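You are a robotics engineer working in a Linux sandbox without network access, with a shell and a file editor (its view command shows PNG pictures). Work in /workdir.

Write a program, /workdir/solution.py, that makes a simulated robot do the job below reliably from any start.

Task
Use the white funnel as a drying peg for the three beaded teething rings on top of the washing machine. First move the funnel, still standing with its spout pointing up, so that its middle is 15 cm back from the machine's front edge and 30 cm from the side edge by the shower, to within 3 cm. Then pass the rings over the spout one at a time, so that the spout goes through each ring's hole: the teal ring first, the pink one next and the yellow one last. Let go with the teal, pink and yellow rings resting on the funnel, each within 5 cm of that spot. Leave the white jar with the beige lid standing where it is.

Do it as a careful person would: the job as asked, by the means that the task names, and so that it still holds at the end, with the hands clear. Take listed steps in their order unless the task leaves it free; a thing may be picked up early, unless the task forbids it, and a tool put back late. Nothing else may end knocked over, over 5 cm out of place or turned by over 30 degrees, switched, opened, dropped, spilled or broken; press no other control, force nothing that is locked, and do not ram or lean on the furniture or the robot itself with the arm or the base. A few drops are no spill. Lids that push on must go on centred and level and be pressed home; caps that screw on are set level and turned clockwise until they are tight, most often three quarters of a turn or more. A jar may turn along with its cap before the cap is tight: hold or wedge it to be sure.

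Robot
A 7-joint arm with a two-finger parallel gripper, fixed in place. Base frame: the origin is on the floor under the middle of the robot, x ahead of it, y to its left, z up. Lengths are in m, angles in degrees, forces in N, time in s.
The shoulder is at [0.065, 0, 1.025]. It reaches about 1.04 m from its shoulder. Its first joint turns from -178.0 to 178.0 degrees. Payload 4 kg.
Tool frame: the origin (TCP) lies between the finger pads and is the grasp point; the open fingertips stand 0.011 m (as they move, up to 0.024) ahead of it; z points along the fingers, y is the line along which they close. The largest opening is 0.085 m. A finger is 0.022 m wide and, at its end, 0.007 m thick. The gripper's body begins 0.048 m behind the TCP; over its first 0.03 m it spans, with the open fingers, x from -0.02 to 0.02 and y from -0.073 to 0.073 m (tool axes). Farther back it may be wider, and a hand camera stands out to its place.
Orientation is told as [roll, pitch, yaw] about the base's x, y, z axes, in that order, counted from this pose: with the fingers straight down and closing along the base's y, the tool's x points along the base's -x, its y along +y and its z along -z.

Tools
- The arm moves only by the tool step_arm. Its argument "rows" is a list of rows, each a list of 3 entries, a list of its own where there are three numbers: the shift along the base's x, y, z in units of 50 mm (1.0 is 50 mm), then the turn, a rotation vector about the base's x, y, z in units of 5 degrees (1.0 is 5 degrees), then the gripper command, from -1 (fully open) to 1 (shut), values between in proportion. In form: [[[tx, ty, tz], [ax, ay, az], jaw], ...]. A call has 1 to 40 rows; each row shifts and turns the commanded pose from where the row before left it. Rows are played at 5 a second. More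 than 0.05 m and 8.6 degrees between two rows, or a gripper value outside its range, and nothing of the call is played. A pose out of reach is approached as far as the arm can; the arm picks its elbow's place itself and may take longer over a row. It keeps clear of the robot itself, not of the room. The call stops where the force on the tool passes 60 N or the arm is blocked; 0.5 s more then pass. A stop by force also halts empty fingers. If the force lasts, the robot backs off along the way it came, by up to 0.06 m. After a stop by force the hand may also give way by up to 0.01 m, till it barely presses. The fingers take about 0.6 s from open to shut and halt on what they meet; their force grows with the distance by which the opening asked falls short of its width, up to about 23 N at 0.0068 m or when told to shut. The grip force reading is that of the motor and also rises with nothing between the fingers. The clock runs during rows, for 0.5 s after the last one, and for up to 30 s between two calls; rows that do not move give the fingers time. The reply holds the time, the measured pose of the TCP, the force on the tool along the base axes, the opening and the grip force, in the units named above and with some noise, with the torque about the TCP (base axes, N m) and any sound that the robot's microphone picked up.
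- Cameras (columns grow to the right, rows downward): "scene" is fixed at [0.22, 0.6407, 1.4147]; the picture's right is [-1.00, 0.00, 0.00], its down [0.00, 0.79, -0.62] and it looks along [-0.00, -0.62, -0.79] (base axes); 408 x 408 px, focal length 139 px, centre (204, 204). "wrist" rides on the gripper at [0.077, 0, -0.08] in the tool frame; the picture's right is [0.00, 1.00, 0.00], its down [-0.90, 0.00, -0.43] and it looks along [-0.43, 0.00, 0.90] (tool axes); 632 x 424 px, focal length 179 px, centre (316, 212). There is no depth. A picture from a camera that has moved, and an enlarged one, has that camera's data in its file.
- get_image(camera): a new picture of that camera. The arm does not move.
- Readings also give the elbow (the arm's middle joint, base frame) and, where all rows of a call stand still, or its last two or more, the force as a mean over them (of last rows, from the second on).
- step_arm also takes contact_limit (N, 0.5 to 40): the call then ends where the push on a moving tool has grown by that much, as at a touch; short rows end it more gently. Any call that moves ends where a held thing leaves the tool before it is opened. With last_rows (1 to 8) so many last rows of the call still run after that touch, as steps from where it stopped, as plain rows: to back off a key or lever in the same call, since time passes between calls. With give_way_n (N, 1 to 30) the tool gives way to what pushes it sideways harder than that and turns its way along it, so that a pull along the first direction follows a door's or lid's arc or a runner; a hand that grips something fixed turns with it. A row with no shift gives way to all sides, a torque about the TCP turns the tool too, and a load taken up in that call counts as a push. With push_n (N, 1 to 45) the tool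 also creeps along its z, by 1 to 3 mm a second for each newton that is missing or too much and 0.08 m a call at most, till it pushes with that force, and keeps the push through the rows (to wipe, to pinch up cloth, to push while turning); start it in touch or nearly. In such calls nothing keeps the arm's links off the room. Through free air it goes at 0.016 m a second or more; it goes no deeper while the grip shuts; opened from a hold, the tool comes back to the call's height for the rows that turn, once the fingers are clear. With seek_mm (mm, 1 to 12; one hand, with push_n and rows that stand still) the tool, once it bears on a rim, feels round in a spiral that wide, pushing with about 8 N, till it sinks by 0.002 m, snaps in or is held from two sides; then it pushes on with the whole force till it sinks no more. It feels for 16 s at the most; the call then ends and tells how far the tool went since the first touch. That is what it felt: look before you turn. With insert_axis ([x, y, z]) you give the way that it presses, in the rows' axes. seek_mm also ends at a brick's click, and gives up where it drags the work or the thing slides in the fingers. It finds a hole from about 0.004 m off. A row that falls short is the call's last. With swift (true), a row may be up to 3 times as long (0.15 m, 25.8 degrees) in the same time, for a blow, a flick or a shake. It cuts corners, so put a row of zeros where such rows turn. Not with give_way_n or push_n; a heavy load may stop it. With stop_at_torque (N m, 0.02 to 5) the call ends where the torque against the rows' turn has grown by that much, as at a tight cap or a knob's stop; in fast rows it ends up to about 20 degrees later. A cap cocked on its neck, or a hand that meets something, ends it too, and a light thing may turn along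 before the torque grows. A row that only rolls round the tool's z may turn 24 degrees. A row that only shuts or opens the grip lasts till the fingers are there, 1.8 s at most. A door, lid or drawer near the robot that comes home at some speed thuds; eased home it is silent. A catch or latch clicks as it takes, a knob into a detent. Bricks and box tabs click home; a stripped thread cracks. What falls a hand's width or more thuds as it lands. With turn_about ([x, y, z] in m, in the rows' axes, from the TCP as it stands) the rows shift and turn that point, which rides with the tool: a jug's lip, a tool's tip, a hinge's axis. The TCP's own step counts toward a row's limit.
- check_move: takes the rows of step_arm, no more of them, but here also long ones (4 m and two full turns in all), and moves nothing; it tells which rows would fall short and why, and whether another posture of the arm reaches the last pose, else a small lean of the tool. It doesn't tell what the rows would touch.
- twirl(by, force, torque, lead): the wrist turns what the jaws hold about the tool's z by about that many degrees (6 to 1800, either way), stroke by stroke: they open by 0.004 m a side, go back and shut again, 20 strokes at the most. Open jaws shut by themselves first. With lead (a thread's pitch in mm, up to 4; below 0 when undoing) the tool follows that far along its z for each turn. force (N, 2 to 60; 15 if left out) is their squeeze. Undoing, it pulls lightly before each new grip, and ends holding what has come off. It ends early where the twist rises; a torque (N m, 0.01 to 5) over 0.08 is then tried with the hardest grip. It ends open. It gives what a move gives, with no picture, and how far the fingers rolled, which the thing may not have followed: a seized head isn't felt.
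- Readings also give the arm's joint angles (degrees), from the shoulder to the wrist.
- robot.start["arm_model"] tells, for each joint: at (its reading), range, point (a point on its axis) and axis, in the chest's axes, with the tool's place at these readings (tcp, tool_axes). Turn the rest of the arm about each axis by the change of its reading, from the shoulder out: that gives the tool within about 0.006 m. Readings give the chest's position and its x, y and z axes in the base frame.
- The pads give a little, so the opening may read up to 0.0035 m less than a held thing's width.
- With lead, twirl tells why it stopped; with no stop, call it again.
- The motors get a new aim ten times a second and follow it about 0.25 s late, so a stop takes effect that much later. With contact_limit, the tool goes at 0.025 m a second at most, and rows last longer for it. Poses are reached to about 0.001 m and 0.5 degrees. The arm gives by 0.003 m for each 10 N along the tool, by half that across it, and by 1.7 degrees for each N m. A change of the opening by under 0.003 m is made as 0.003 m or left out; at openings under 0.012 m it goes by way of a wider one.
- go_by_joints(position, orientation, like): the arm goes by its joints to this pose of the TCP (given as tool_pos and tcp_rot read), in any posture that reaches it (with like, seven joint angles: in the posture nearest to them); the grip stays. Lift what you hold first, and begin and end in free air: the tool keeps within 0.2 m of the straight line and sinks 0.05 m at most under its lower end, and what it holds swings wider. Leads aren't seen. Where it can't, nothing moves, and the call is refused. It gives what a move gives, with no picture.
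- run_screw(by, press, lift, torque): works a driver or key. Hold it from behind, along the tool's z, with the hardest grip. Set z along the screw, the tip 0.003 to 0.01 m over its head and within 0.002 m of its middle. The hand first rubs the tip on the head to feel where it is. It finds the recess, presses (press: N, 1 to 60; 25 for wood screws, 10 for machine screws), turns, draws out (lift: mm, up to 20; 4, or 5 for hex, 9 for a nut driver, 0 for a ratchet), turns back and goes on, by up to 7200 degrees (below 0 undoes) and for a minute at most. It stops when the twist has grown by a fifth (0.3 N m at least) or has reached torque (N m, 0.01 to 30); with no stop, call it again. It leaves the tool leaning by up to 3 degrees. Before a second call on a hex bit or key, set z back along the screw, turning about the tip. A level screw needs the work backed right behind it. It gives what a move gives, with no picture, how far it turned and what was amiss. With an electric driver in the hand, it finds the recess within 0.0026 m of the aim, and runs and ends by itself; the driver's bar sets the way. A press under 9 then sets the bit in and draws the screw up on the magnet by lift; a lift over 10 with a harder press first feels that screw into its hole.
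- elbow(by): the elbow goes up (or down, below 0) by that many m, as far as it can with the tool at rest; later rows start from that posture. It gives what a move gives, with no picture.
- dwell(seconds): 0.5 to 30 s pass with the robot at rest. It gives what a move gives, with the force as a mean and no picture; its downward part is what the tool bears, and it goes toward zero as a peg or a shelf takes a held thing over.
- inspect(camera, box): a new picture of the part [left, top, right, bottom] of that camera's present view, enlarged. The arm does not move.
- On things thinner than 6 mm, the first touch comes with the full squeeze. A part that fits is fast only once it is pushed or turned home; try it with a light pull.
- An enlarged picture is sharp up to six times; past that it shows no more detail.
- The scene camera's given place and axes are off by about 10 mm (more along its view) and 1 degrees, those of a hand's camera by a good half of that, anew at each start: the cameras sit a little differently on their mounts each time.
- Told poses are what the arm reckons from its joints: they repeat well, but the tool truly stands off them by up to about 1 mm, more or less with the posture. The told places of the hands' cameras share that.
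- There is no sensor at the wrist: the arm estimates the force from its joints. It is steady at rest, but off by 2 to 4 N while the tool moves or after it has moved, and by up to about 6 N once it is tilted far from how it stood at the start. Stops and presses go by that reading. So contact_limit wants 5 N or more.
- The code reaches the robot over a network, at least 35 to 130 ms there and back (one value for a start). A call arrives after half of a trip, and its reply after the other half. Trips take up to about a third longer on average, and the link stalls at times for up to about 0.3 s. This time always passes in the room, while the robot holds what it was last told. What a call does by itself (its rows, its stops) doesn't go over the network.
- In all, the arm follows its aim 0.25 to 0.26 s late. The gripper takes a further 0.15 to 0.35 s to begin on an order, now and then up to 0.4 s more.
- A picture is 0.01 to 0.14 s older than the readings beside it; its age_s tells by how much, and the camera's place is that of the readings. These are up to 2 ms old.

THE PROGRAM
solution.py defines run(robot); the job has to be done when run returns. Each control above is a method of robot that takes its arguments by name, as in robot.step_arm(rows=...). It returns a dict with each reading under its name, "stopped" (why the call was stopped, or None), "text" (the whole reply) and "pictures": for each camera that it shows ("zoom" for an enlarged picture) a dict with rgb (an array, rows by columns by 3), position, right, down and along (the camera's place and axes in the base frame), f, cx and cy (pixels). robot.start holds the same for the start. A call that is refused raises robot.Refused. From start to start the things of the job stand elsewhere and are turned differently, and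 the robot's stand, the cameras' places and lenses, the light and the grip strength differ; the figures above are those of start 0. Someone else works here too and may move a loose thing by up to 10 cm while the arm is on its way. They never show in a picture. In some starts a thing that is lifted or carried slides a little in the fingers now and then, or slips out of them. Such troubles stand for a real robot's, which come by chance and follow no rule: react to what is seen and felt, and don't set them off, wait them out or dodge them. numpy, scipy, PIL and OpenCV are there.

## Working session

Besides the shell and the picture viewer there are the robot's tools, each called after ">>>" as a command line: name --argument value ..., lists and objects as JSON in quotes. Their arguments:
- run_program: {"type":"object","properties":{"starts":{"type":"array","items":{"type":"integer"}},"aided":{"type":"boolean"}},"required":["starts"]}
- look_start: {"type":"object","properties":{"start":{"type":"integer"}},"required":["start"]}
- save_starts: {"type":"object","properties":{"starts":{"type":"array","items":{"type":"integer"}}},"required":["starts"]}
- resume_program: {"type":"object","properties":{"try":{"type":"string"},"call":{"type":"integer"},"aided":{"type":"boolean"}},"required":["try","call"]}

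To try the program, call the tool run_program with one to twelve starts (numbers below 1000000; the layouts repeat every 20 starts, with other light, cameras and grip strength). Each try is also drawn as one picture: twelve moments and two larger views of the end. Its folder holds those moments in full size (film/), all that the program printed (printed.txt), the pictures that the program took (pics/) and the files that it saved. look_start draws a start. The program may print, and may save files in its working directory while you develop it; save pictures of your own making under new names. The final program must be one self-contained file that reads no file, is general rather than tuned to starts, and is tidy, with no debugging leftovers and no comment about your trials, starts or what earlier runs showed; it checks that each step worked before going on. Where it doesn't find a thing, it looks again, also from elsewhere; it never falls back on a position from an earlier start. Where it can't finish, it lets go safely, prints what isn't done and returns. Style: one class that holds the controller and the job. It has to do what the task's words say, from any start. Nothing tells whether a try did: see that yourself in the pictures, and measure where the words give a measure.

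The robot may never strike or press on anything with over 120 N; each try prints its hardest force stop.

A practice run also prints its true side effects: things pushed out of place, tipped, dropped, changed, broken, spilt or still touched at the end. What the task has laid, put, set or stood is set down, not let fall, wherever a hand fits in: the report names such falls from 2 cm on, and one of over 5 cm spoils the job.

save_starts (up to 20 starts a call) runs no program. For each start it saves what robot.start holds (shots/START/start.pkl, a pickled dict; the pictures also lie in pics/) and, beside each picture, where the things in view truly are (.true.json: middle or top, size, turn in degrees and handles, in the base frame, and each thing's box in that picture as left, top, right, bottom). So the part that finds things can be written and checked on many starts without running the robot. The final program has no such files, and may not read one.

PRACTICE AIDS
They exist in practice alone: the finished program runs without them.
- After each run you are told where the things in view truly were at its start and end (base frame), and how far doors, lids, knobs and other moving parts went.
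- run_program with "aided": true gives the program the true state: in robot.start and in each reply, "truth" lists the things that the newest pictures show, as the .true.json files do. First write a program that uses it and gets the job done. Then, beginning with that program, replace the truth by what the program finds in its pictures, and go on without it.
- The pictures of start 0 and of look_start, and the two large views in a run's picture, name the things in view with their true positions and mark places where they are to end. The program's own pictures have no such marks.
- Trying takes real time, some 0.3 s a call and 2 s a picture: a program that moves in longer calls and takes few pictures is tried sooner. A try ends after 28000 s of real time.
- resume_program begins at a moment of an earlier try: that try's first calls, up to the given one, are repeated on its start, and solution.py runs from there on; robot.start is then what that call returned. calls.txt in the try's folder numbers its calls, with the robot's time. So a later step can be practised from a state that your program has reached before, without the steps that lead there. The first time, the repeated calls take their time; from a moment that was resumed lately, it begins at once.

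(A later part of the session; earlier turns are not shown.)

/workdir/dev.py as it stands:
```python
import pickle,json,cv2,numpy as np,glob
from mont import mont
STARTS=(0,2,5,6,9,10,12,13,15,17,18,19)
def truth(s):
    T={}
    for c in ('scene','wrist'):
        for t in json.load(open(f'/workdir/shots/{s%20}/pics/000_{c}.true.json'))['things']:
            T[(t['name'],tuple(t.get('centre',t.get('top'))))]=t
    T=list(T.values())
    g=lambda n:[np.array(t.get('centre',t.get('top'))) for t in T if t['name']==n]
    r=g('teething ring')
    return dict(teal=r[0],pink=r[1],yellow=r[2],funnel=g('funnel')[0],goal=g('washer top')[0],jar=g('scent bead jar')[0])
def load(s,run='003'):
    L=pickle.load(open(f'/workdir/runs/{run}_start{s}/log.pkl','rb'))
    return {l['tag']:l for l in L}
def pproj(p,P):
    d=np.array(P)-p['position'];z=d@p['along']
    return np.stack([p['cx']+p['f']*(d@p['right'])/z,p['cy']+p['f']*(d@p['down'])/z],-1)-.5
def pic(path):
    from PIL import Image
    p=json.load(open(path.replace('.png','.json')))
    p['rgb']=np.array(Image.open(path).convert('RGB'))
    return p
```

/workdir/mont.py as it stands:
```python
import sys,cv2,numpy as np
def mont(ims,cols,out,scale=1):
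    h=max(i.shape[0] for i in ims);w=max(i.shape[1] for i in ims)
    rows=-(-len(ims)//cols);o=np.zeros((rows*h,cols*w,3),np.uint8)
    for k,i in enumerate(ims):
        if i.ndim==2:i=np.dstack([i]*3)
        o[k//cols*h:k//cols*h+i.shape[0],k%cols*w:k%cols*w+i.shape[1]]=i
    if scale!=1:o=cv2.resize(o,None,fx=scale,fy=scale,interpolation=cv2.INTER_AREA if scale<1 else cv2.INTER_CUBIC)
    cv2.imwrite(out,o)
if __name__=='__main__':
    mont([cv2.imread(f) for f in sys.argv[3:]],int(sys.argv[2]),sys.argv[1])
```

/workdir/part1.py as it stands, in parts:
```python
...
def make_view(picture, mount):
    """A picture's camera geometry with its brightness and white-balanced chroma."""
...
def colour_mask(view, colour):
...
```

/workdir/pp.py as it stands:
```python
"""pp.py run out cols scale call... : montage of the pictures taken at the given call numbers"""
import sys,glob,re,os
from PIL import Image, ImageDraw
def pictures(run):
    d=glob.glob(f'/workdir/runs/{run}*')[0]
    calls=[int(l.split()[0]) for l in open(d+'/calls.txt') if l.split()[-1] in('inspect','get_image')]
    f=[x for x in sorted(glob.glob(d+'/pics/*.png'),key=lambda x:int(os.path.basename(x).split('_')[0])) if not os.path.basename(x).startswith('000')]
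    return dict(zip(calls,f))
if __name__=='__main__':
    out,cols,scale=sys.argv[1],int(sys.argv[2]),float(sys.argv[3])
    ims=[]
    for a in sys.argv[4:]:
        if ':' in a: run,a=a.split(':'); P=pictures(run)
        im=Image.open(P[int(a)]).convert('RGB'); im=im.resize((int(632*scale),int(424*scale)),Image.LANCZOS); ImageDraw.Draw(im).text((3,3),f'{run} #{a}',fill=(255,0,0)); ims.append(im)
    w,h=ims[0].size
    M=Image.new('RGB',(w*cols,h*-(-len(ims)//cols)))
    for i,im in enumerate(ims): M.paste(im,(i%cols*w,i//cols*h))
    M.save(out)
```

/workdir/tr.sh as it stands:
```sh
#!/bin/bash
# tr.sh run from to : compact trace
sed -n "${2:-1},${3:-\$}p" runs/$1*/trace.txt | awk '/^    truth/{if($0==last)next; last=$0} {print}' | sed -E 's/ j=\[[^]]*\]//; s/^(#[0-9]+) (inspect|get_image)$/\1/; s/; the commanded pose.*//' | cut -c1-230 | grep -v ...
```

```bash
cd /workdir && ./tr.sh 008 60 330 | grep -v 'best_heading\|note_things\|spot_funnel\|survey()' | sed -E 's/ funn\[[^]]*\]\/0//; s/^(#[0-9]+) t=[0-9.]+/\1/' | cut -c1-200 | head -150
```

```text
    truth teet[0.292, 0.496, 0.858]/0 teet[0.472, 0.559, 0.858]/0 teet[0.39, 0.433, 0.858]/0
fit_ring(teal, [0.2923, 0.4974, 0.8585]) -> {centre=[0.2924, 0.4963, 0.8621] share=1 s=1 r=0.009192 normal=[0.0101, -0.0196, 0.9998]}
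#31 n=3 [0.2908, 0.4945, 1.0376] [-0.1, 20.1, -122.5] F[-1.5, -0.8, -1.9] w=0.0853 g=0.1  
#32 n=8 [0.2912, 0.4932, 0.9006] [-0.1, 20.0, -122.5] F[-1.0, -0.5, 0.0] w=0.0853 g=0.0  
fit_ring(teal, [0.2924, 0.4963, 0.8585]) -> {centre=[0.292, 0.4961, 0.8611] share=1 s=1 r=0.00925 normal=[-0.0054, -0.0066, 1.0]}
#34 n=2 [0.2903, 0.4936, 0.8894] [0.0, 19.9, -123.0] F[-0.6, -0.5, -1.6] w=0.0853 g=0.1  
#35 n=5c [0.2909, 0.4938, 0.8714] [0.0, 19.9, -122.5] F[-0.7, -1.5, -1.0] w=0.0853 g=0.1  
#36 n=3 [0.2905, 0.4938, 0.8728] [0.0, 20.3, -122.2] F[-1.5, 0.8, 1.4] w=0.0564 g=0.9  
#37 n=3 [0.2911, 0.4939, 0.8728] [0.1, 20.0, -122.1] F[-0.7, -2.0, 2.1] w=0.0551 g=5.8  
#38 n=3 [0.2911, 0.4939, 0.8728] [0.1, 20.0, -122.1] F[-0.7, -1.9, 2.0] w=0.0551 g=5.5  
#39 n=4 [0.2898, 0.4935, 0.8964] [0.1, 20.0, -122.6] F[-1.7, -0.9, -1.7] w=0.0551 g=5.3  
    truth teet[0.292, 0.496, 0.882]/0 teet[0.472, 0.559, 0.858]/0 teet[0.39, 0.433, 0.858]/0
fit_ring(teal, [0.2914, 0.496, 0.8837], [0.8421, -0.5393, 0.0016], 0.7971) -> {centre=[0.2917, 0.4967, 0.8848] share=0.9814 s=0.8343 r=0.00907 normal=[-0.0522, 0.0034, 0.9986]}
pick_ring(teal) -> True
#41 n=3 [0.3107, 0.4791, 0.8961] [0.1, 20.0, -122.6] F[-0.5, -0.3, -0.9] w=0.0551 g=5.2  
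#42 n=7 [0.3113, 0.479, 1.0131] [0.1, 20.0, -122.6] F[-0.7, -1.4, -1.7] w=0.0551 g=5.5  
#43 n=15 [0.4951, 0.3581, 1.0125] [-0.4, 20.2, -140.6] F[-0.7, 0.7, -0.3] w=0.0551 g=5.6  
    truth teet[0.498, 0.36, 0.998]/1 teet[0.472, 0.559, 0.858]/0 teet[0.39, 0.433, 0.858]/0
fit_ring(teal, [0.4974, 0.36, 0.9998], [0.6366, -0.7712, -0.0066], 0.7971) -> {centre=[0.4979, 0.3609, 1.0005] share=0.979 s=0.8355 r=0.008978 normal=[-0.0381, 0.027, 0.9989]}
spot_spout([0.498, 0.3598, 0.975], 0.012) -> [0.4968, 0.36, 0.975]
#45 n=12c [0.4948, 0.3578, 0.9301] [-0.2, 20.0, -140.5] F[-0.4, 0.2, 3.3] w=0.0653 g=36.6  
    truth teet[0.497, 0.359, 0.918]/0 teet[0.472, 0.559, 0.858]/0 teet[0.39, 0.433, 0.858]/0
fit_ring(teal, [0.4971, 0.3597, 0.9174], [0.637, -0.7709, -0.0033], 0.7971) -> None
#47 n=3 [0.4945, 0.3575, 0.9286] [0.2, 19.7, -140.4] F[-0.9, 1.0, -0.3] w=0.0853 g=0.0  
#48 n=3 [0.4945, 0.3574, 0.9286] [0.2, 19.7, -140.4] F[-0.8, 1.0, -0.4] w=0.0853 g=0.0  
thread_ring(teal) -> True
#49 n=5 [0.4944, 0.3572, 1.0372] [-0.2, 20.1, -140.6] F[-0.1, -0.8, -2.2] w=0.0853 g=0.1  
#50 n=3 [0.4618, 0.3312, 1.0463] [0.2, 19.8, -140.3] F[0.3, -2.2, -0.6] w=0.0853 g=0.1  
    truth teet[0.496, 0.359, 0.918]/1 teet[0.472, 0.559, 0.858]/0 teet[0.39, 0.433, 0.858]/0
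spot_spout([0.4968, 0.36, 0.975], 0.04) -> [0.4965, 0.3587, 0.975]
fit_ring(teal, [0.4965, 0.3587, 0.908]) -> {centre=[0.4965, 0.3587, 0.9215] share=1 s=1 r=0.008953 normal=[-0.0037, -0.0392, 0.9992]}
ring_is_seated(teal) -> True
#52 n=7 [0.3922, 0.2537, 1.1808] [-0.1, 20.3, -134.9] F[-0.8, -0.7, -1.4] w=0.0853 g=0.0  
#55 n=13 [0.4786, 0.5395, 1.0368] [-0.1, 19.7, -77.9] F[-0.8, -0.7, -0.9] w=0.0853 g=0.2  
fit_ring(pink, [0.473, 0.5605, 0.8585]) -> {centre=[0.4723, 0.5594, 0.8621] share=1 s=1 r=0.009311 normal=[-0.0105, 0.0112, 0.9999]}
#58 n=2 [0.4727, 0.5568, 1.0363] [0.0, 20.0, -78.3] F[-1.1, -0.2, -1.9] w=0.0853 g=0.0  
#59 n=8 [0.4727, 0.5561, 0.9018] [0.0, 20.0, -78.4] F[-0.2, -1.5, -0.3] w=0.0853 g=0.1  
fit_ring(pink, [0.4723, 0.5594, 0.8585]) -> {centre=[0.4721, 0.5589, 0.8609] share=1 s=1 r=0.009425 normal=[-0.0027, -0.0047, 1.0]}
#61 n=3 [0.473, 0.5564, 0.8893] [0.0, 20.1, -78.3] F[-0.5, -0.2, -1.1] w=0.0853 g=0.1  
#62 n=5c [0.4727, 0.5559, 0.8712] [0.0, 20.0, -78.3] F[-0.3, 0.2, 0.0] w=0.0853 g=0.1  
#63 n=3 [0.4727, 0.5557, 0.8723] [0.2, 19.8, -77.8] F[1.0, 0.4, 1.1] w=0.0572 g=3.4 stopped in row 3: the held thing left the tool
#64 n=3 [0.4725, 0.5559, 0.8724] [0.0, 19.8, -77.9] F[-1.0, -0.6, 0.1] w=0.0559 g=10.7 stopped in row 3: the held thing left the tool
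#65 n=3 [0.4723, 0.5556, 0.8723] [0.0, 19.8, -77.8] F[-1.2, -0.4, -1.6] w=0.0567 g=3.1 stopped in row 3: the held thing left the tool
#66 n=3 [0.4724, 0.5558, 0.8738] [0.0, 19.9, -77.8] F[-1.6, -1.8, 0.4] w=0.0499 g=13.2  
#67 n=4 [0.4723, 0.5556, 0.8971] [0.0, 19.8, -78.2] F[-1.7, -0.1, -1.7] w=0.0549 g=0.0 stopped in row 4: the held thing left the tool
    truth teet[0.496, 0.359, 0.918]/1 teet[0.47, 0.561, 0.858]/0 teet[0.39, 0.433, 0.858]/0
fit_ring(pink, [0.4717, 0.5585, 0.8844], [0.9789, 0.2045, 0.0], 0.7971) -> None
#69 n=3 [0.4724, 0.5556, 0.8972] [0.0, 19.8, -78.2] F[-1.7, -0.1, -1.6] w=0.0848 g=0.1  
#70 n=3 [0.4724, 0.5556, 0.8971] [0.0, 19.8, -78.2] F[-1.8, 0.0, -1.7] w=0.0848 g=0.0  
pick_ring(pink) -> False
#71 n=6 [0.4729, 0.555, 1.0375] [0.0, 19.8, -78.2] F[-0.6, -0.9, -1.1] w=0.0848 g=0.1  
#72 n=13 [0.3912, 0.2545, 1.1794] [0.1, 20.1, -134.9] F[-0.7, -0.9, -1.0] w=0.0848 g=0.1  
#75 n=13 [0.4743, 0.5448, 1.0372] [-0.3, 20.1, -81.6] F[-1.3, -0.5, -2.7] w=0.0848 g=0.2  
fit_ring(pink, [0.4716, 0.5619, 0.8585]) -> {centre=[0.4696, 0.5618, 0.8624] share=1 s=1 r=0.009299 normal=[-0.0094, -0.0087, 0.9999]}
#78 n=2 [0.4701, 0.5591, 1.037] [0.3, 19.5, -81.5] F[-0.9, -1.2, -1.4] w=0.0848 g=0.1  
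#79 n=8 [0.4701, 0.5583, 0.901] [-0.3, 20.1, -82.1] F[-0.8, -2.4, 0.3] w=0.0848 g=0.1  
    truth teet[0.496, 0.359, 0.918]/1 teet[0.425, 0.623, 0.858]/0 teet[0.39, 0.433, 0.858]/0
fit_ring(pink, [0.4696, 0.5618, 0.8585]) -> None
pick_ring(pink) -> False
#81 n=6 [0.4699, 0.5583, 1.0373] [0.1, 20.3, -82.2] F[-0.9, -0.8, -0.3] w=0.0848 g=0.1  
#82 n=13 [0.3922, 0.254, 1.18] [0.3, 20.1, -134.4] F[-1.3, -0.1, -1.6] w=0.0848 g=0.1  
#85 n=14 [0.4308, 0.6061, 1.0366] [-0.4, 19.6, -80.5] F[-1.1, -0.5, -0.3] w=0.0848 g=0.0  
fit_ring(pink, [0.426, 0.6239, 0.8585]) -> {centre=[0.4251, 0.6243, 0.8626] share=1 s=1 r=0.009295 normal=[-0.0332, -0.0066, 0.9994]}
#88 n=2 [0.4256, 0.6211, 1.0371] [0.2, 20.1, -79.8] F[-1.1, -1.3, -0.7] w=0.0848 g=0.0  
#89 n=8 [0.4256, 0.6214, 0.9009] [0.0, 20.0, -80.3] F[-1.0, -1.6, -0.5] w=0.0848 g=0.0  
fit_ring(pink, [0.4251, 0.6243, 0.8585]) -> {centre=[0.4254, 0.6238, 0.8611] share=1 s=1 r=0.009464 normal=[-0.0093, -0.0123, 0.9999]}
#91 n=2 [0.426, 0.6205, 0.89] [0.1, 20.1, -80.3] F[-1.5, -1.4, -0.8] w=0.0848 g=0.2  
#92 n=2 [0.426, 0.6204, 0.8889] [0.1, 20.1, -79.8] F[-0.3, -0.8, -0.7] w=0.0848 g=0.0  
#93 n=4c [0.4261, 0.6214, 0.8708] [0.0, 20.0, -80.4] F[-1.4, -0.8, -1.3] w=0.0848 g=0.0  
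#94 n=3 [0.4266, 0.6213, 0.8734] [0.0, 20.2, -80.4] F[-0.6, -0.6, 2.3] w=0.0572 g=5.9  
#95 n=3 [0.4266, 0.6213, 0.8734] [0.0, 20.2, -80.4] F[-0.5, -0.6, 2.1] w=0.0572 g=5.7  
#96 n=4 [0.4256, 0.6207, 0.896] [-0.2, 19.9, -79.9] F[-1.3, -1.3, -0.6] w=0.0567 g=4.8  
    truth teet[0.496, 0.359, 0.918]/1 teet[0.425, 0.623, 0.881]/0 teet[0.39, 0.433, 0.858]/0
fit_ring(pink, [0.4251, 0.6237, 0.8833], [0.9843, 0.1765, -0.0033], 0.7971) -> {centre=[0.4251, 0.6236, 0.8835] share=0.9754 s=0.8437 r=0.009353 normal=[-0.0787, -0.0386, 0.9962]}
pick_ring(pink) -> True
#98 n=7 [0.4258, 0.6202, 1.0122] [-0.2, 19.9, -80.0] F[-1.3, -0.5, -0.5] w=0.0572 g=5.5  
#99 n=18 [0.4946, 0.3583, 1.0131] [0.1, 19.9, -140.2] F[0.0, 0.1, -0.9] w=0.0567 g=5.4  
    truth teet[0.496, 0.359, 0.918]/1 teet[0.496, 0.36, 0.998]/0 teet[0.39, 0.433, 0.858]/0
fit_ring(pink, [0.4969, 0.3602, 1.0004], [0.6397, -0.7687, 0.0016], 0.7971) -> None
spot_spout([0.4973, 0.3591, 0.975], 0.012) -> None
thread_ring(pink) -> False
fit_ring(pink, [0.4969, 0.3602, 1.0004], [0.6397, -0.7687, 0.0016], 0.7971) -> None
#102 n=3 [0.4946, 0.3584, 1.013] [0.1, 19.9, -140.1] F[-0.1, 0.0, -0.4] w=0.0853 g=0.0  
#103 n=3 [0.4945, 0.3584, 1.0129] [0.1, 19.9, -140.1] F[0.1, 0.1, -0.5] w=0.0853 g=0.0  
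lay_ring_down() -> None
#104 n=2 [0.494, 0.3585, 1.0369] [0.1, 19.9, -140.1] F[-0.9, -0.3, 0.4] w=0.0853 g=0.0  
#105 n=3 [0.4636, 0.3298, 1.047] [0.1, 19.9, -140.1] F[-0.9, -0.6, -1.1] w=0.0853 g=0.1  
    truth teet[0.497, 0.359, 0.918]/1 teet[0.497, 0.361, 0.935]/1 teet[0.39, 0.433, 0.858]/0
spot_spout([0.4973, 0.3591, 0.975], 0.04) -> [0.4965, 0.3589, 0.975]
fit_ring(pink, [0.4965, 0.3589, 0.925]) -> {centre=[0.4977, 0.3604, 0.94] share=1 s=1 r=0.008994 normal=[0.0085, 0.0035, 1.0]}
ring_is_seated(pink) -> True
#107 n=7 [0.3914, 0.2528, 1.1796] [-0.2, 20.0, -135.0] F[-1.3, -0.8, 0.6] w=0.0853 g=0.1  
#110 n=9 [0.374, 0.4249, 1.0368] [0.1, 19.8, -154.8] F[-0.4, 1.1, -0.9] w=0.0853 g=0.1  
fit_ring(yellow, [0.3902, 0.4343, 0.8585]) -> {centre=[0.3908, 0.4331, 0.8616] share=1 s=1 r=0.009258 normal=[-0.007, -0.0221, 0.9997]}
#113 n=2 [0.3882, 0.4317, 1.0375] [-0.3, 20.4, -151.0] F[-0.1, 0.0, -0.3] w=0.0853 g=0.1  
#114 n=8 [0.3872, 0.4313, 0.9007] [0.3, 20.0, -150.9] F[-0.4, -0.1, 0.5] w=0.0853 g=0.0  
fit_ring(yellow, [0.3908, 0.4331, 0.8585]) -> {centre=[0.3907, 0.4331, 0.861] share=1 s=1 r=0.009419 normal=[-0.0074, -0.0182, 0.9998]}
#116 n=2 [0.3887, 0.4316, 0.8897] [0.3, 20.0, -150.8] F[-0.8, -0.7, -0.1] w=0.0853 g=0.1  
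#117 n=2 [0.3875, 0.4324, 0.8889] [-0.4, 19.8, -150.6] F[-2.2, -0.4, -0.4] w=0.0853 g=0.0  
#118 n=2 [0.3884, 0.4314, 0.8888] [-0.2, 20.2, -151.0] F[-1.1, -0.9, -0.6] w=0.0853 g=0.2  
#119 n=4c [0.3881, 0.4317, 0.8715] [0.3, 20.0, -150.9] F[-0.9, 0.1, 0.2] w=0.0853 g=0.1  
#120 n=3 [0.3873, 0.432, 0.8725] [0.5, 20.0, -150.7] F[-1.5, 0.4, 1.5] w=0.0564 g=0.5  
#121 n=3 [0.3872, 0.4323, 0.8738] [0.4, 20.0, -150.8] F[-2.3, 0.0, 4.1] w=0.0507 g=16.9 stopped in row 3: the held thing left the tool
#122 n=3 [0.3878, 0.4318, 0.8725] [0.4, 20.0, -150.8] F[-0.2, -0.1, 0.0] w=0.0567 g=3.6 stopped in row 2: the held thing left the tool
#123 n=3 [0.3879, 0.4318, 0.8725] [0.4, 20.0, -150.8] F[-0.1, 0.1, -0.2] w=0.0567 g=4.2  
#124 n=4 [0.388, 0.4319, 0.8983] [-0.1, 20.2, -151.1] F[-1.2, -0.6, -0.7] w=0.0567 g=4.4  
    truth teet[0.497, 0.359, 0.918]/1 teet[0.497, 0.361, 0.935]/1 teet[0.391, 0.434, 0.884]/1
fit_ring(yellow, [0.3906, 0.4334, 0.8856], [0.4838, -0.8752, -0.0016], 0.7971) -> {centre=[0.3913, 0.434, 0.886] share=0.9934 s=0.8679 r=0.009279 normal=[-0.0157, 0.0115, 0.9998]}
pick_ring(yellow) -> True
#126 n=3 [0.4046, 0.4212, 0.898] [0.2, 20.0, -150.8] F[0.1, 0.6, -1.3] w=0.0567 g=3.9  
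#127 n=7 [0.4049, 0.4206, 1.0133] [-0.2, 19.8, -150.9] F[0.5, -0.6, 0.0] w=0.0567 g=4.3  
#128 n=8 [0.4951, 0.3574, 1.0128] [0.0, 20.0, -140.4] F[-0.8, 0.2, -1.2] w=0.0567 g=3.7  
    truth teet[0.497, 0.359, 0.918]/1 teet[0.497, 0.361, 0.935]/1 teet[0.498, 0.36, 0.999]/0
fit_ring(yellow, [0.4974, 0.3593, 1.0001], [0.6374, -0.7705, 0.0], 0.7971) -> {centre=[0.4984, 0.3601, 1.0006] share=1 s=0.8646 r=0.00916 normal=[-0.0225, 0.0179, 0.9996]}
spot_spout([0.4973, 0.3591, 0.975], 0.012) -> None
thread_ring(yellow) -> False
fit_ring(yellow, [0.4974, 0.3593, 1.0001], [0.6374, -0.7705, 0.0], 0.7971) -> {centre=[0.4983, 0.3601, 1.0004] share=1 s=0.8639 r=0.009155 normal=[-0.0221, 0.0195, 0.9996]}
free_place(yellow) -> [0.3629, 0.367, 0.8585]
#131 n=2 [0.495, 0.3573, 1.0365] [0.1, 20.0, -140.4] F[-1.1, -0.9, -1.8] w=0.0567 g=4.4  
#132 n=6 [0.3608, 0.3647, 1.0371] [-0.3, 20.1, -129.0] F[-0.4, -1.2, -0.3] w=0.0567 g=3.8  
#133 n=8 [0.3613, 0.3643, 0.9029] [0.1, 20.0, -129.0] F[-0.1, -0.4, 0.1] w=0.0567 g=4.2  
#134 n=6c [0.3607, 0.3644, 0.8732] [0.1, 19.9, -129.0] F[-1.1, 0.1, -0.2] w=0.0567 g=4.1  
#135 n=3 [0.3607, 0.3644, 0.8733] [0.1, 20.0, -129.0] F[-1.1, 0.2, 0.1] w=0.0853 g=0.1  
#136 n=3 [0.3607, 0.3644, 0.8733] [0.1, 20.0, -129.0] F[-1.1, 0.1, 0.2] w=0.0853 g=0.1  
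lay_ring_down() -> None
#137 n=7 [0.3613, 0.3651, 1.0372] [0.1, 20.0, -129.0] F[-0.3, -0.4, -1.6] w=0.0853 g=0.1  
#138 n=5 [0.4692, 0.324, 1.0469] [0.0, 19.8, -128.9] F[-0.5, -0.1, -0.9] w=0.0853 g=0.0  
    truth teet[0.497, 0.359, 0.918]/1 teet[0.497, 0.361, 0.935]/1 teet[0.363, 0.367, 0.858]/0
spot_spout([0.4973, 0.3591, 0.975], 0.04) -> [0.4964, 0.3596, 0.975]
fit_ring(yellow, [0.4964, 0.3596, 0.942]) -> None
ring_is_seated(yellow) -> False
#140 n=7 [0.3907, 0.2534, 1.1805] [-0.1, 20.2, -134.6] F[-0.1, 0.0, -1.1] w=0.0853 g=0.1  
#143 n=7 [0.351, 0.3521, 1.0364] [0.2, 19.7, -129.1] F[-1.1, -0.6, 0.3] w=0.0853 g=0.1  
fit_ring(yellow, [0.3636, 0.3677, 0.8585]) -> {centre=[0.3634, 0.3677, 0.8618] share=1 s=1 r=0.00929 normal=[-0.0219, -0.024, 0.9995]}
#146 n=2 [0.362, 0.366, 1.0371] [-0.2, 20.1, -129.3] F[-2.2, -0.9, 0.3] w=0.0853 g=0.0  
#147 n=8 [0.362, 0.3655, 0.9012] [-0.2, 20.0, -128.9] F[-1.2, -1.5, -0.3] w=0.0853 g=0.1  
fit_ring(yellow, [0.3634, 0.3677, 0.8585]) -> {centre=[0.3631, 0.3678, 0.8608] share=1 s=1 r=0.009396 normal=[-0.0125, -0.0079, 0.9999]}
#149 n=3 [0.3603, 0.3651, 0.8895] [0.2, 19.8, -129.2] F[-1.3, -0.7, 0.2] w=0.0853 g=0.1  
#150 n=2 [0.3613, 0.3658, 0.8886] [-0.2, 20.1, -128.9] F[-0.7, -0.9, -1.2] w=0.0853 g=0.1  
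#151 n=4c [0.3612, 0.3647, 0.8712] [0.1, 20.2, -129.1] F[-0.3, -0.4, 0.1] w=0.0853 g=0.1  
#152 n=3 [0.3605, 0.3659, 0.8736] [0.2, 20.0, -129.3] F[-2.0, -0.4, 0.5] w=0.0512 g=18.9 stopped in row 3: the held thing left the tool
#153 n=3 [0.3613, 0.3657, 0.8724] [0.2, 20.0, -129.3] F[-1.5, 0.1, 1.4] w=0.0567 g=7.3 stopped in row 2: the held thing left the tool
#154 n=3 [0.3612, 0.3656, 0.8726] [0.2, 19.9, -129.3] F[-1.5, -0.3, 0.7] w=0.0564 g=3.4  
#155 n=4 [0.3616, 0.3663, 0.8985] [0.2, 20.1, -128.9] F[-0.8, -1.3, -0.3] w=0.0559 g=3.9  
    truth teet[0.497, 0.359, 0.918]/1 teet[0.497, 0.361, 0.935]/1 teet[0.364, 0.369, 0.884]/0
fit_ring(yellow, [0.3635, 0.3686, 0.8858], [0.7775, -0.6289, 0.0033], 0.7971) -> {centre=[0.364, 0.369, 0.8855] share=1 s=0.8783 r=0.009285 normal=[-0.0061, 0.0038, 1.0]}
pick_ring(yellow) -> True
#157 n=3 [0.3853, 0.3641, 0.898] [0.2, 20.0, -128.9] F[-0.8, -1.2, -1.1] w=0.0559 g=3.9  
#158 n=7 [0.3858, 0.3644, 1.0138] [-0.2, 19.8, -129.1] F[-0.5, -1.0, -1.7] w=0.0559 g=3.9  
#159 n=8 [0.4945, 0.3583, 1.0111] [-0.2, 20.2, -140.2] F[-0.8, -1.5, -0.8] w=0.0564 g=3.7  
```

```bash
cd /workdir && python3 pp.py v/a.png 2 1 008:46 68 100 129
```

```text
(no output)
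```

View /workdir/v/a.png

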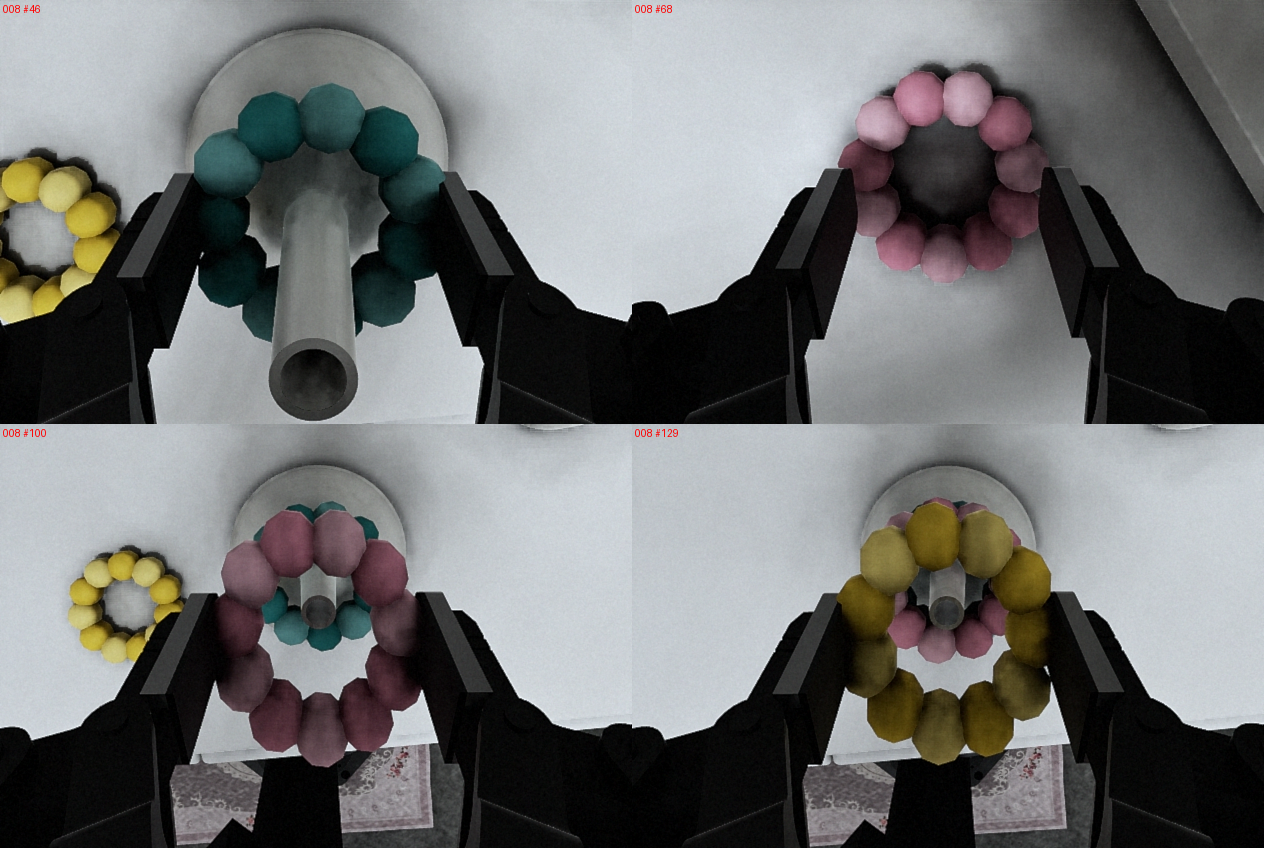

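```bash
cd /workdir && grep -n 'inspect' runs/008_start3/trace.txt | tail -32 | awk -F'[#: ]' '{printf "%s ", $3}'; python3 pp.py v/a.png 2 1 008:51 106 109 139; export OMP_NUM_THREADS=1; python3 - <<'EOF'
from dev import *
from part1 import *
from pp import pictures
from PIL import Image
P=pictures('008');mount=np.array([0.001, 0.0002, 0.0057, -0.0033, -0.0005, -0.0076])
ims=[]
for c in (100,68):
    v=make_view(pic(P[c]),mount); m=cv2.medianBlur(colour_mask(v,'pink').astype(np.uint8),5)*255; ims.append(np.dstack([m]*3))
a=np.array(Image.open('v/a.png')); Image.fromarray(np.vstack([a,np.hstack(ims)])).save('v/a.png')
EOF
```

```text
112 115 125 129 130 139 142 145 148 156 160 161 170 173 176 179 185 189 190 199 202 205 208 216 222 225 228 237 241 242 251 253 
```

View /workdir/v/a.png

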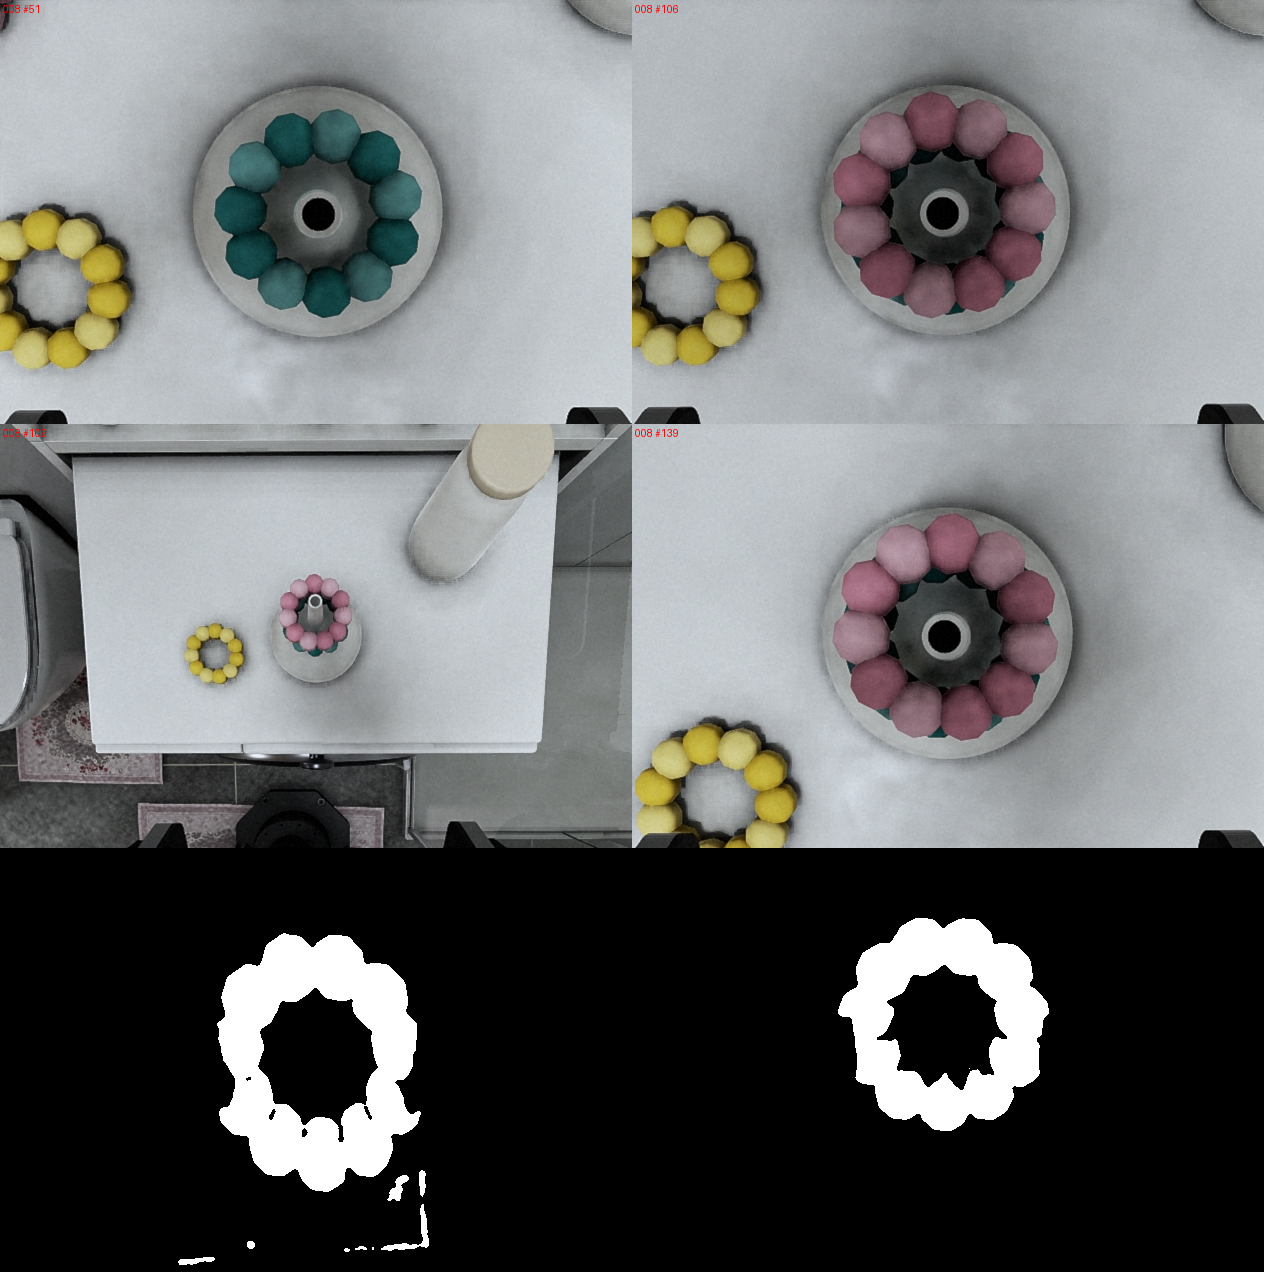

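```bash
cd /workdir && cat > solution.py <<'EOF'
import numpy as np
def run(robot):
    def jaw(o): return 1-2*o/0.085
    def s(r): return f"{r['width']}/{r['grasp_force']}{'S' if r['stopped'] else ''}"
    def ring():
        r=robot.inspect(camera='wrist', box=[166,150,466,351])
        t=min([t for t in r.get('truth',[]) if 'ring' in t['name']],key=lambda t:np.linalg.norm(np.array(t['centre'])-pos))
        return np.array(t['centre']),t.get('tilt'),t.get('yaw')
    pos=np.array(robot.start['tool_pos'])
    h=np.array([np.cos(np.radians(101.7)),np.sin(np.radians(101.7)),0])
    def go(p,o,n=3):
        nonlocal pos
        r=robot.step_arm(rows=[[list((p-pos)/n/0.05),[0,0,0],jaw(o)]]*n+[[[0,0,0],[0,0,0],jaw(o)]]); pos=np.array(r['tool_pos']); return r
    def still(os):
        nonlocal pos
        r=robot.step_arm(rows=[[[0,0,0],[0,0,0],jaw(o)] for o in os]); pos=np.array(r['tool_pos']); return r
    for k in range(4):
      for mode in 'ABC':
        c,_,yaw=ring()
        p=c-0.003*h; p[2]=0.8712
        go(p+[0,0,.02],0.085)
        robot.step_arm(rows=[[[0,0,0],[0,0,1.6*(1 if k%2 else -1)*(mode=='A')],-1]])
        go(p,0.085)
        o=0.056; log=[]
        r=still([o]*3 if mode!='B' else [0.074,0.071,0.068,0.065,0.062,0.059,0.056,0.056]); log.append(s(r))
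        if r['stopped'] and mode!='A': o=r['width']
        for i in range(2):
            r=robot.dwell(seconds=0.8); log.append('d'+s(r))
        for i in range(2):
            r=still([o]*3); log.append(s(r))
            if r['stopped'] and mode!='A': o=r['width']
        z=pos[2]
        r=go(pos+[0,0,0.012],o); log.append('up'+s(r))
        c,t,_=ring()
        print(mode,yaw,' '.join(log),z,c[2],t)
        if c[2]>0.864: go(pos-[0,0,0.011],o)
        still([0.085]*3)
EOF
```

```text
(no output)
```

>>> resume_program --try "008_start3" --call 62 --aided true

```text
start 3: the program ran to its end; ended at 267 s after 155 calls; force stops 0; side effects: none; picture: runs/009_start3/film.png
truly, at the start (base frame, m): funnel middle [0.508, 0.291, 0.912], turned -126.0 degrees; washer top top [0.5, 0.363, 0.85], turned -45.0 degrees; teething ring middle [0.292, 0.496, 0.858], turned -176.0 degrees; teething ring middle [0.472, 0.559, 0.858], turned -29.0 degrees; teething ring middle [0.39, 0.433, 0.858], turned -25.0 degrees; scent bead jar middle [0.684, 0.325, 0.917], turned 9.0 degrees
truly, at the end (base frame, m): funnel middle [0.496, 0.359, 0.912], turned -126.0 degrees; washer top top [0.5, 0.363, 0.85], turned -45.0 degrees; teething ring middle [0.496, 0.359, 0.918], turned 159.0 degrees; teething ring middle [0.473, 0.578, 0.858], turned -18.0 degrees; teething ring middle [0.39, 0.433, 0.858], turned -25.0 degrees; scent bead jar middle [0.684, 0.325, 0.917], turned 9.0 degrees; toilet roll middle [0.618, 0.635, 0.929], turned -88.0 degrees; toilet roll middle [0.526, 0.723, 0.929], turned -135.0 degrees; toilet roll middle [0.615, 0.629, 1.027], turned -41.0 degrees; toilet roll middle [0.697, 0.55, 0.929], turned 6.0 degrees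; toilet roll middle [0.702, 0.552, 1.027], turned 53.0 degrees; toilet roll middle [0.778, 0.467, 0.929], turned 100.0 degrees; washer program dial middle [0.377, 0.24, 0.783], turned to 0.0 degrees (shut 0.0, open 310.0); toilet roll middle [0.78, 0.466, 1.027], turned 147.0 degrees; toilet roll middle [0.866, 0.388, 0.929], turned -166.0 degrees
truly, parts that move: washer program dial turns from 0 (shut) to 310 (open) degrees: 0 at the start, 0 to 0 on the way, 0 at the end; detergent drawer slides from 0 (shut) to 170 (open) mm: 0 at the start, 0 to 0 on the way, 0 at the end
A -29.0 0.0572/3.5S d0.0572/3.0 d0.0572/3.1 0.0572/3.1 0.0572/3.1 up0.0572/2.8 0.8723 0.87 0
B -28.0 0.0577/4.3 d0.0572/4.6 d0.0572/3.0 0.0572/3.6 0.0572/4.2 up0.0572/2.7 0.8723 0.869 0
C -27.0 0.0551/5.4 d0.0551/5.1 d0.0551/4.9 0.0551/5.2 0.0551/5.4 up0.0549/4.2 0.8732 0.868 0
A -27.0 0.052/17.7 d0.0512/15.2 d0.0551/0.0 0.058/17.8S 0.0572/3.9 up0.0572/3.8 0.8722 0.871 0
B -22.0 0.0572/4.2 d0.0572/4.7 d0.0572/4.9 0.0572/4.6 0.0572/4.4 up0.0567/4.3 0.8728 0.868 0
C -22.0 0.0572/5.9 d0.0572/5.7 d0.0572/4.6 0.0572/5.3 0.0572/4.9 up0.0567/4.8 0.8725 0.869 0
A -22.0 0.0551/6.7 d0.0551/6.8 d0.0551/6.4 0.0551/6.2 0.0551/5.6 up0.0549/5.1 0.8727 0.869 0
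B -23.0 0.0655/0.0 d0.0504/12.0 d0.066/0.0 0.0515/18.4S 0.0528/6.3 up0.0528/5.9 0.8732 0.869 0
C -26.0 0.0551/5.8 d0.0549/7.5 d0.0543/4.6 0.0543/6.1 0.0543/5.4 up0.0543/4.4 0.8729 0.868 0
A -27.0 0.058/2.9S d0.0559/28.4 d0.0564/8.0 0.0507/12.6 0.0585/11.6S up0.0595/10.3S 0.872 0.859 0
B -19.0 0.0564/4.3 d0.0564/4.4 d0.0564/3.4 0.0564/3.9 0.0564/4.0 up0.0559/3.2 0.8725 0.869 0
C -18.0 0.0572/3.9 d0.0572/3.5 d0.0572/3.6 0.0572/4.0 0.0572/3.5 up0.0567/2.9 0.8723 0.869 0
```

```bash
cd /workdir && cat runs/009_start3/printed.txt
```

```text
A -29.0 0.0572/3.5S d0.0572/3.0 d0.0572/3.1 0.0572/3.1 0.0572/3.1 up0.0572/2.8 0.8723 0.87 0
B -28.0 0.0577/4.3 d0.0572/4.6 d0.0572/3.0 0.0572/3.6 0.0572/4.2 up0.0572/2.7 0.8723 0.869 0
C -27.0 0.0551/5.4 d0.0551/5.1 d0.0551/4.9 0.0551/5.2 0.0551/5.4 up0.0549/4.2 0.8732 0.868 0
A -27.0 0.052/17.7 d0.0512/15.2 d0.0551/0.0 0.058/17.8S 0.0572/3.9 up0.0572/3.8 0.8722 0.871 0
B -22.0 0.0572/4.2 d0.0572/4.7 d0.0572/4.9 0.0572/4.6 0.0572/4.4 up0.0567/4.3 0.8728 0.868 0
C -22.0 0.0572/5.9 d0.0572/5.7 d0.0572/4.6 0.0572/5.3 0.0572/4.9 up0.0567/4.8 0.8725 0.869 0
A -22.0 0.0551/6.7 d0.0551/6.8 d0.0551/6.4 0.0551/6.2 0.0551/5.6 up0.0549/5.1 0.8727 0.869 0
B -23.0 0.0655/0.0 d0.0504/12.0 d0.066/0.0 0.0515/18.4S 0.0528/6.3 up0.0528/5.9 0.8732 0.869 0
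C -26.0 0.0551/5.8 d0.0549/7.5 d0.0543/4.6 0.0543/6.1 0.0543/5.4 up0.0543/4.4 0.8729 0.868 0
A -27.0 0.058/2.9S d0.0559/28.4 d0.0564/8.0 0.0507/12.6 0.0585/11.6S up0.0595/10.3S 0.872 0.859 0
B -19.0 0.0564/4.3 d0.0564/4.4 d0.0564/3.4 0.0564/3.9 0.0564/4.0 up0.0559/3.2 0.8725 0.869 0
C -18.0 0.0572/3.9 d0.0572/3.5 d0.0572/3.6 0.0572/4.0 0.0572/3.5 up0.0567/2.9 0.8723 0.869 0
```

```bash
cd /workdir && export OMP_NUM_THREADS=1 OPENBLAS_NUM_THREADS=1 && cat > t10.py <<'EOF'
from dev import *
from part1 import *
import part1
from pp import pictures
P=pictures('008');mount=np.array([0.001, 0.0002, 0.0057, -0.0033, -0.0005, -0.0076])
v=make_view(pic(P[100]),mount)
mask = cv2.medianBlur(colour_mask(v,'pink').astype(np.uint8), 5)
edge = (mask > cv2.erode(mask, np.ones((3, 3), np.uint8)))
e2=edge&(cv2.erode(v["grey"], np.ones((9, 9), np.uint8)) > 0.09)
im=pic(P[100])['rgb'].copy(); im[edge]=(0,0,255); im[e2]=(0,255,0)
from PIL import Image
Image.fromarray(im).resize((1264,848)).save('v/a.png')
print(edge.sum(),e2.sum(),v['f'])
EOF
python3 t10.py
```

```text
2369 1723 388.7
```

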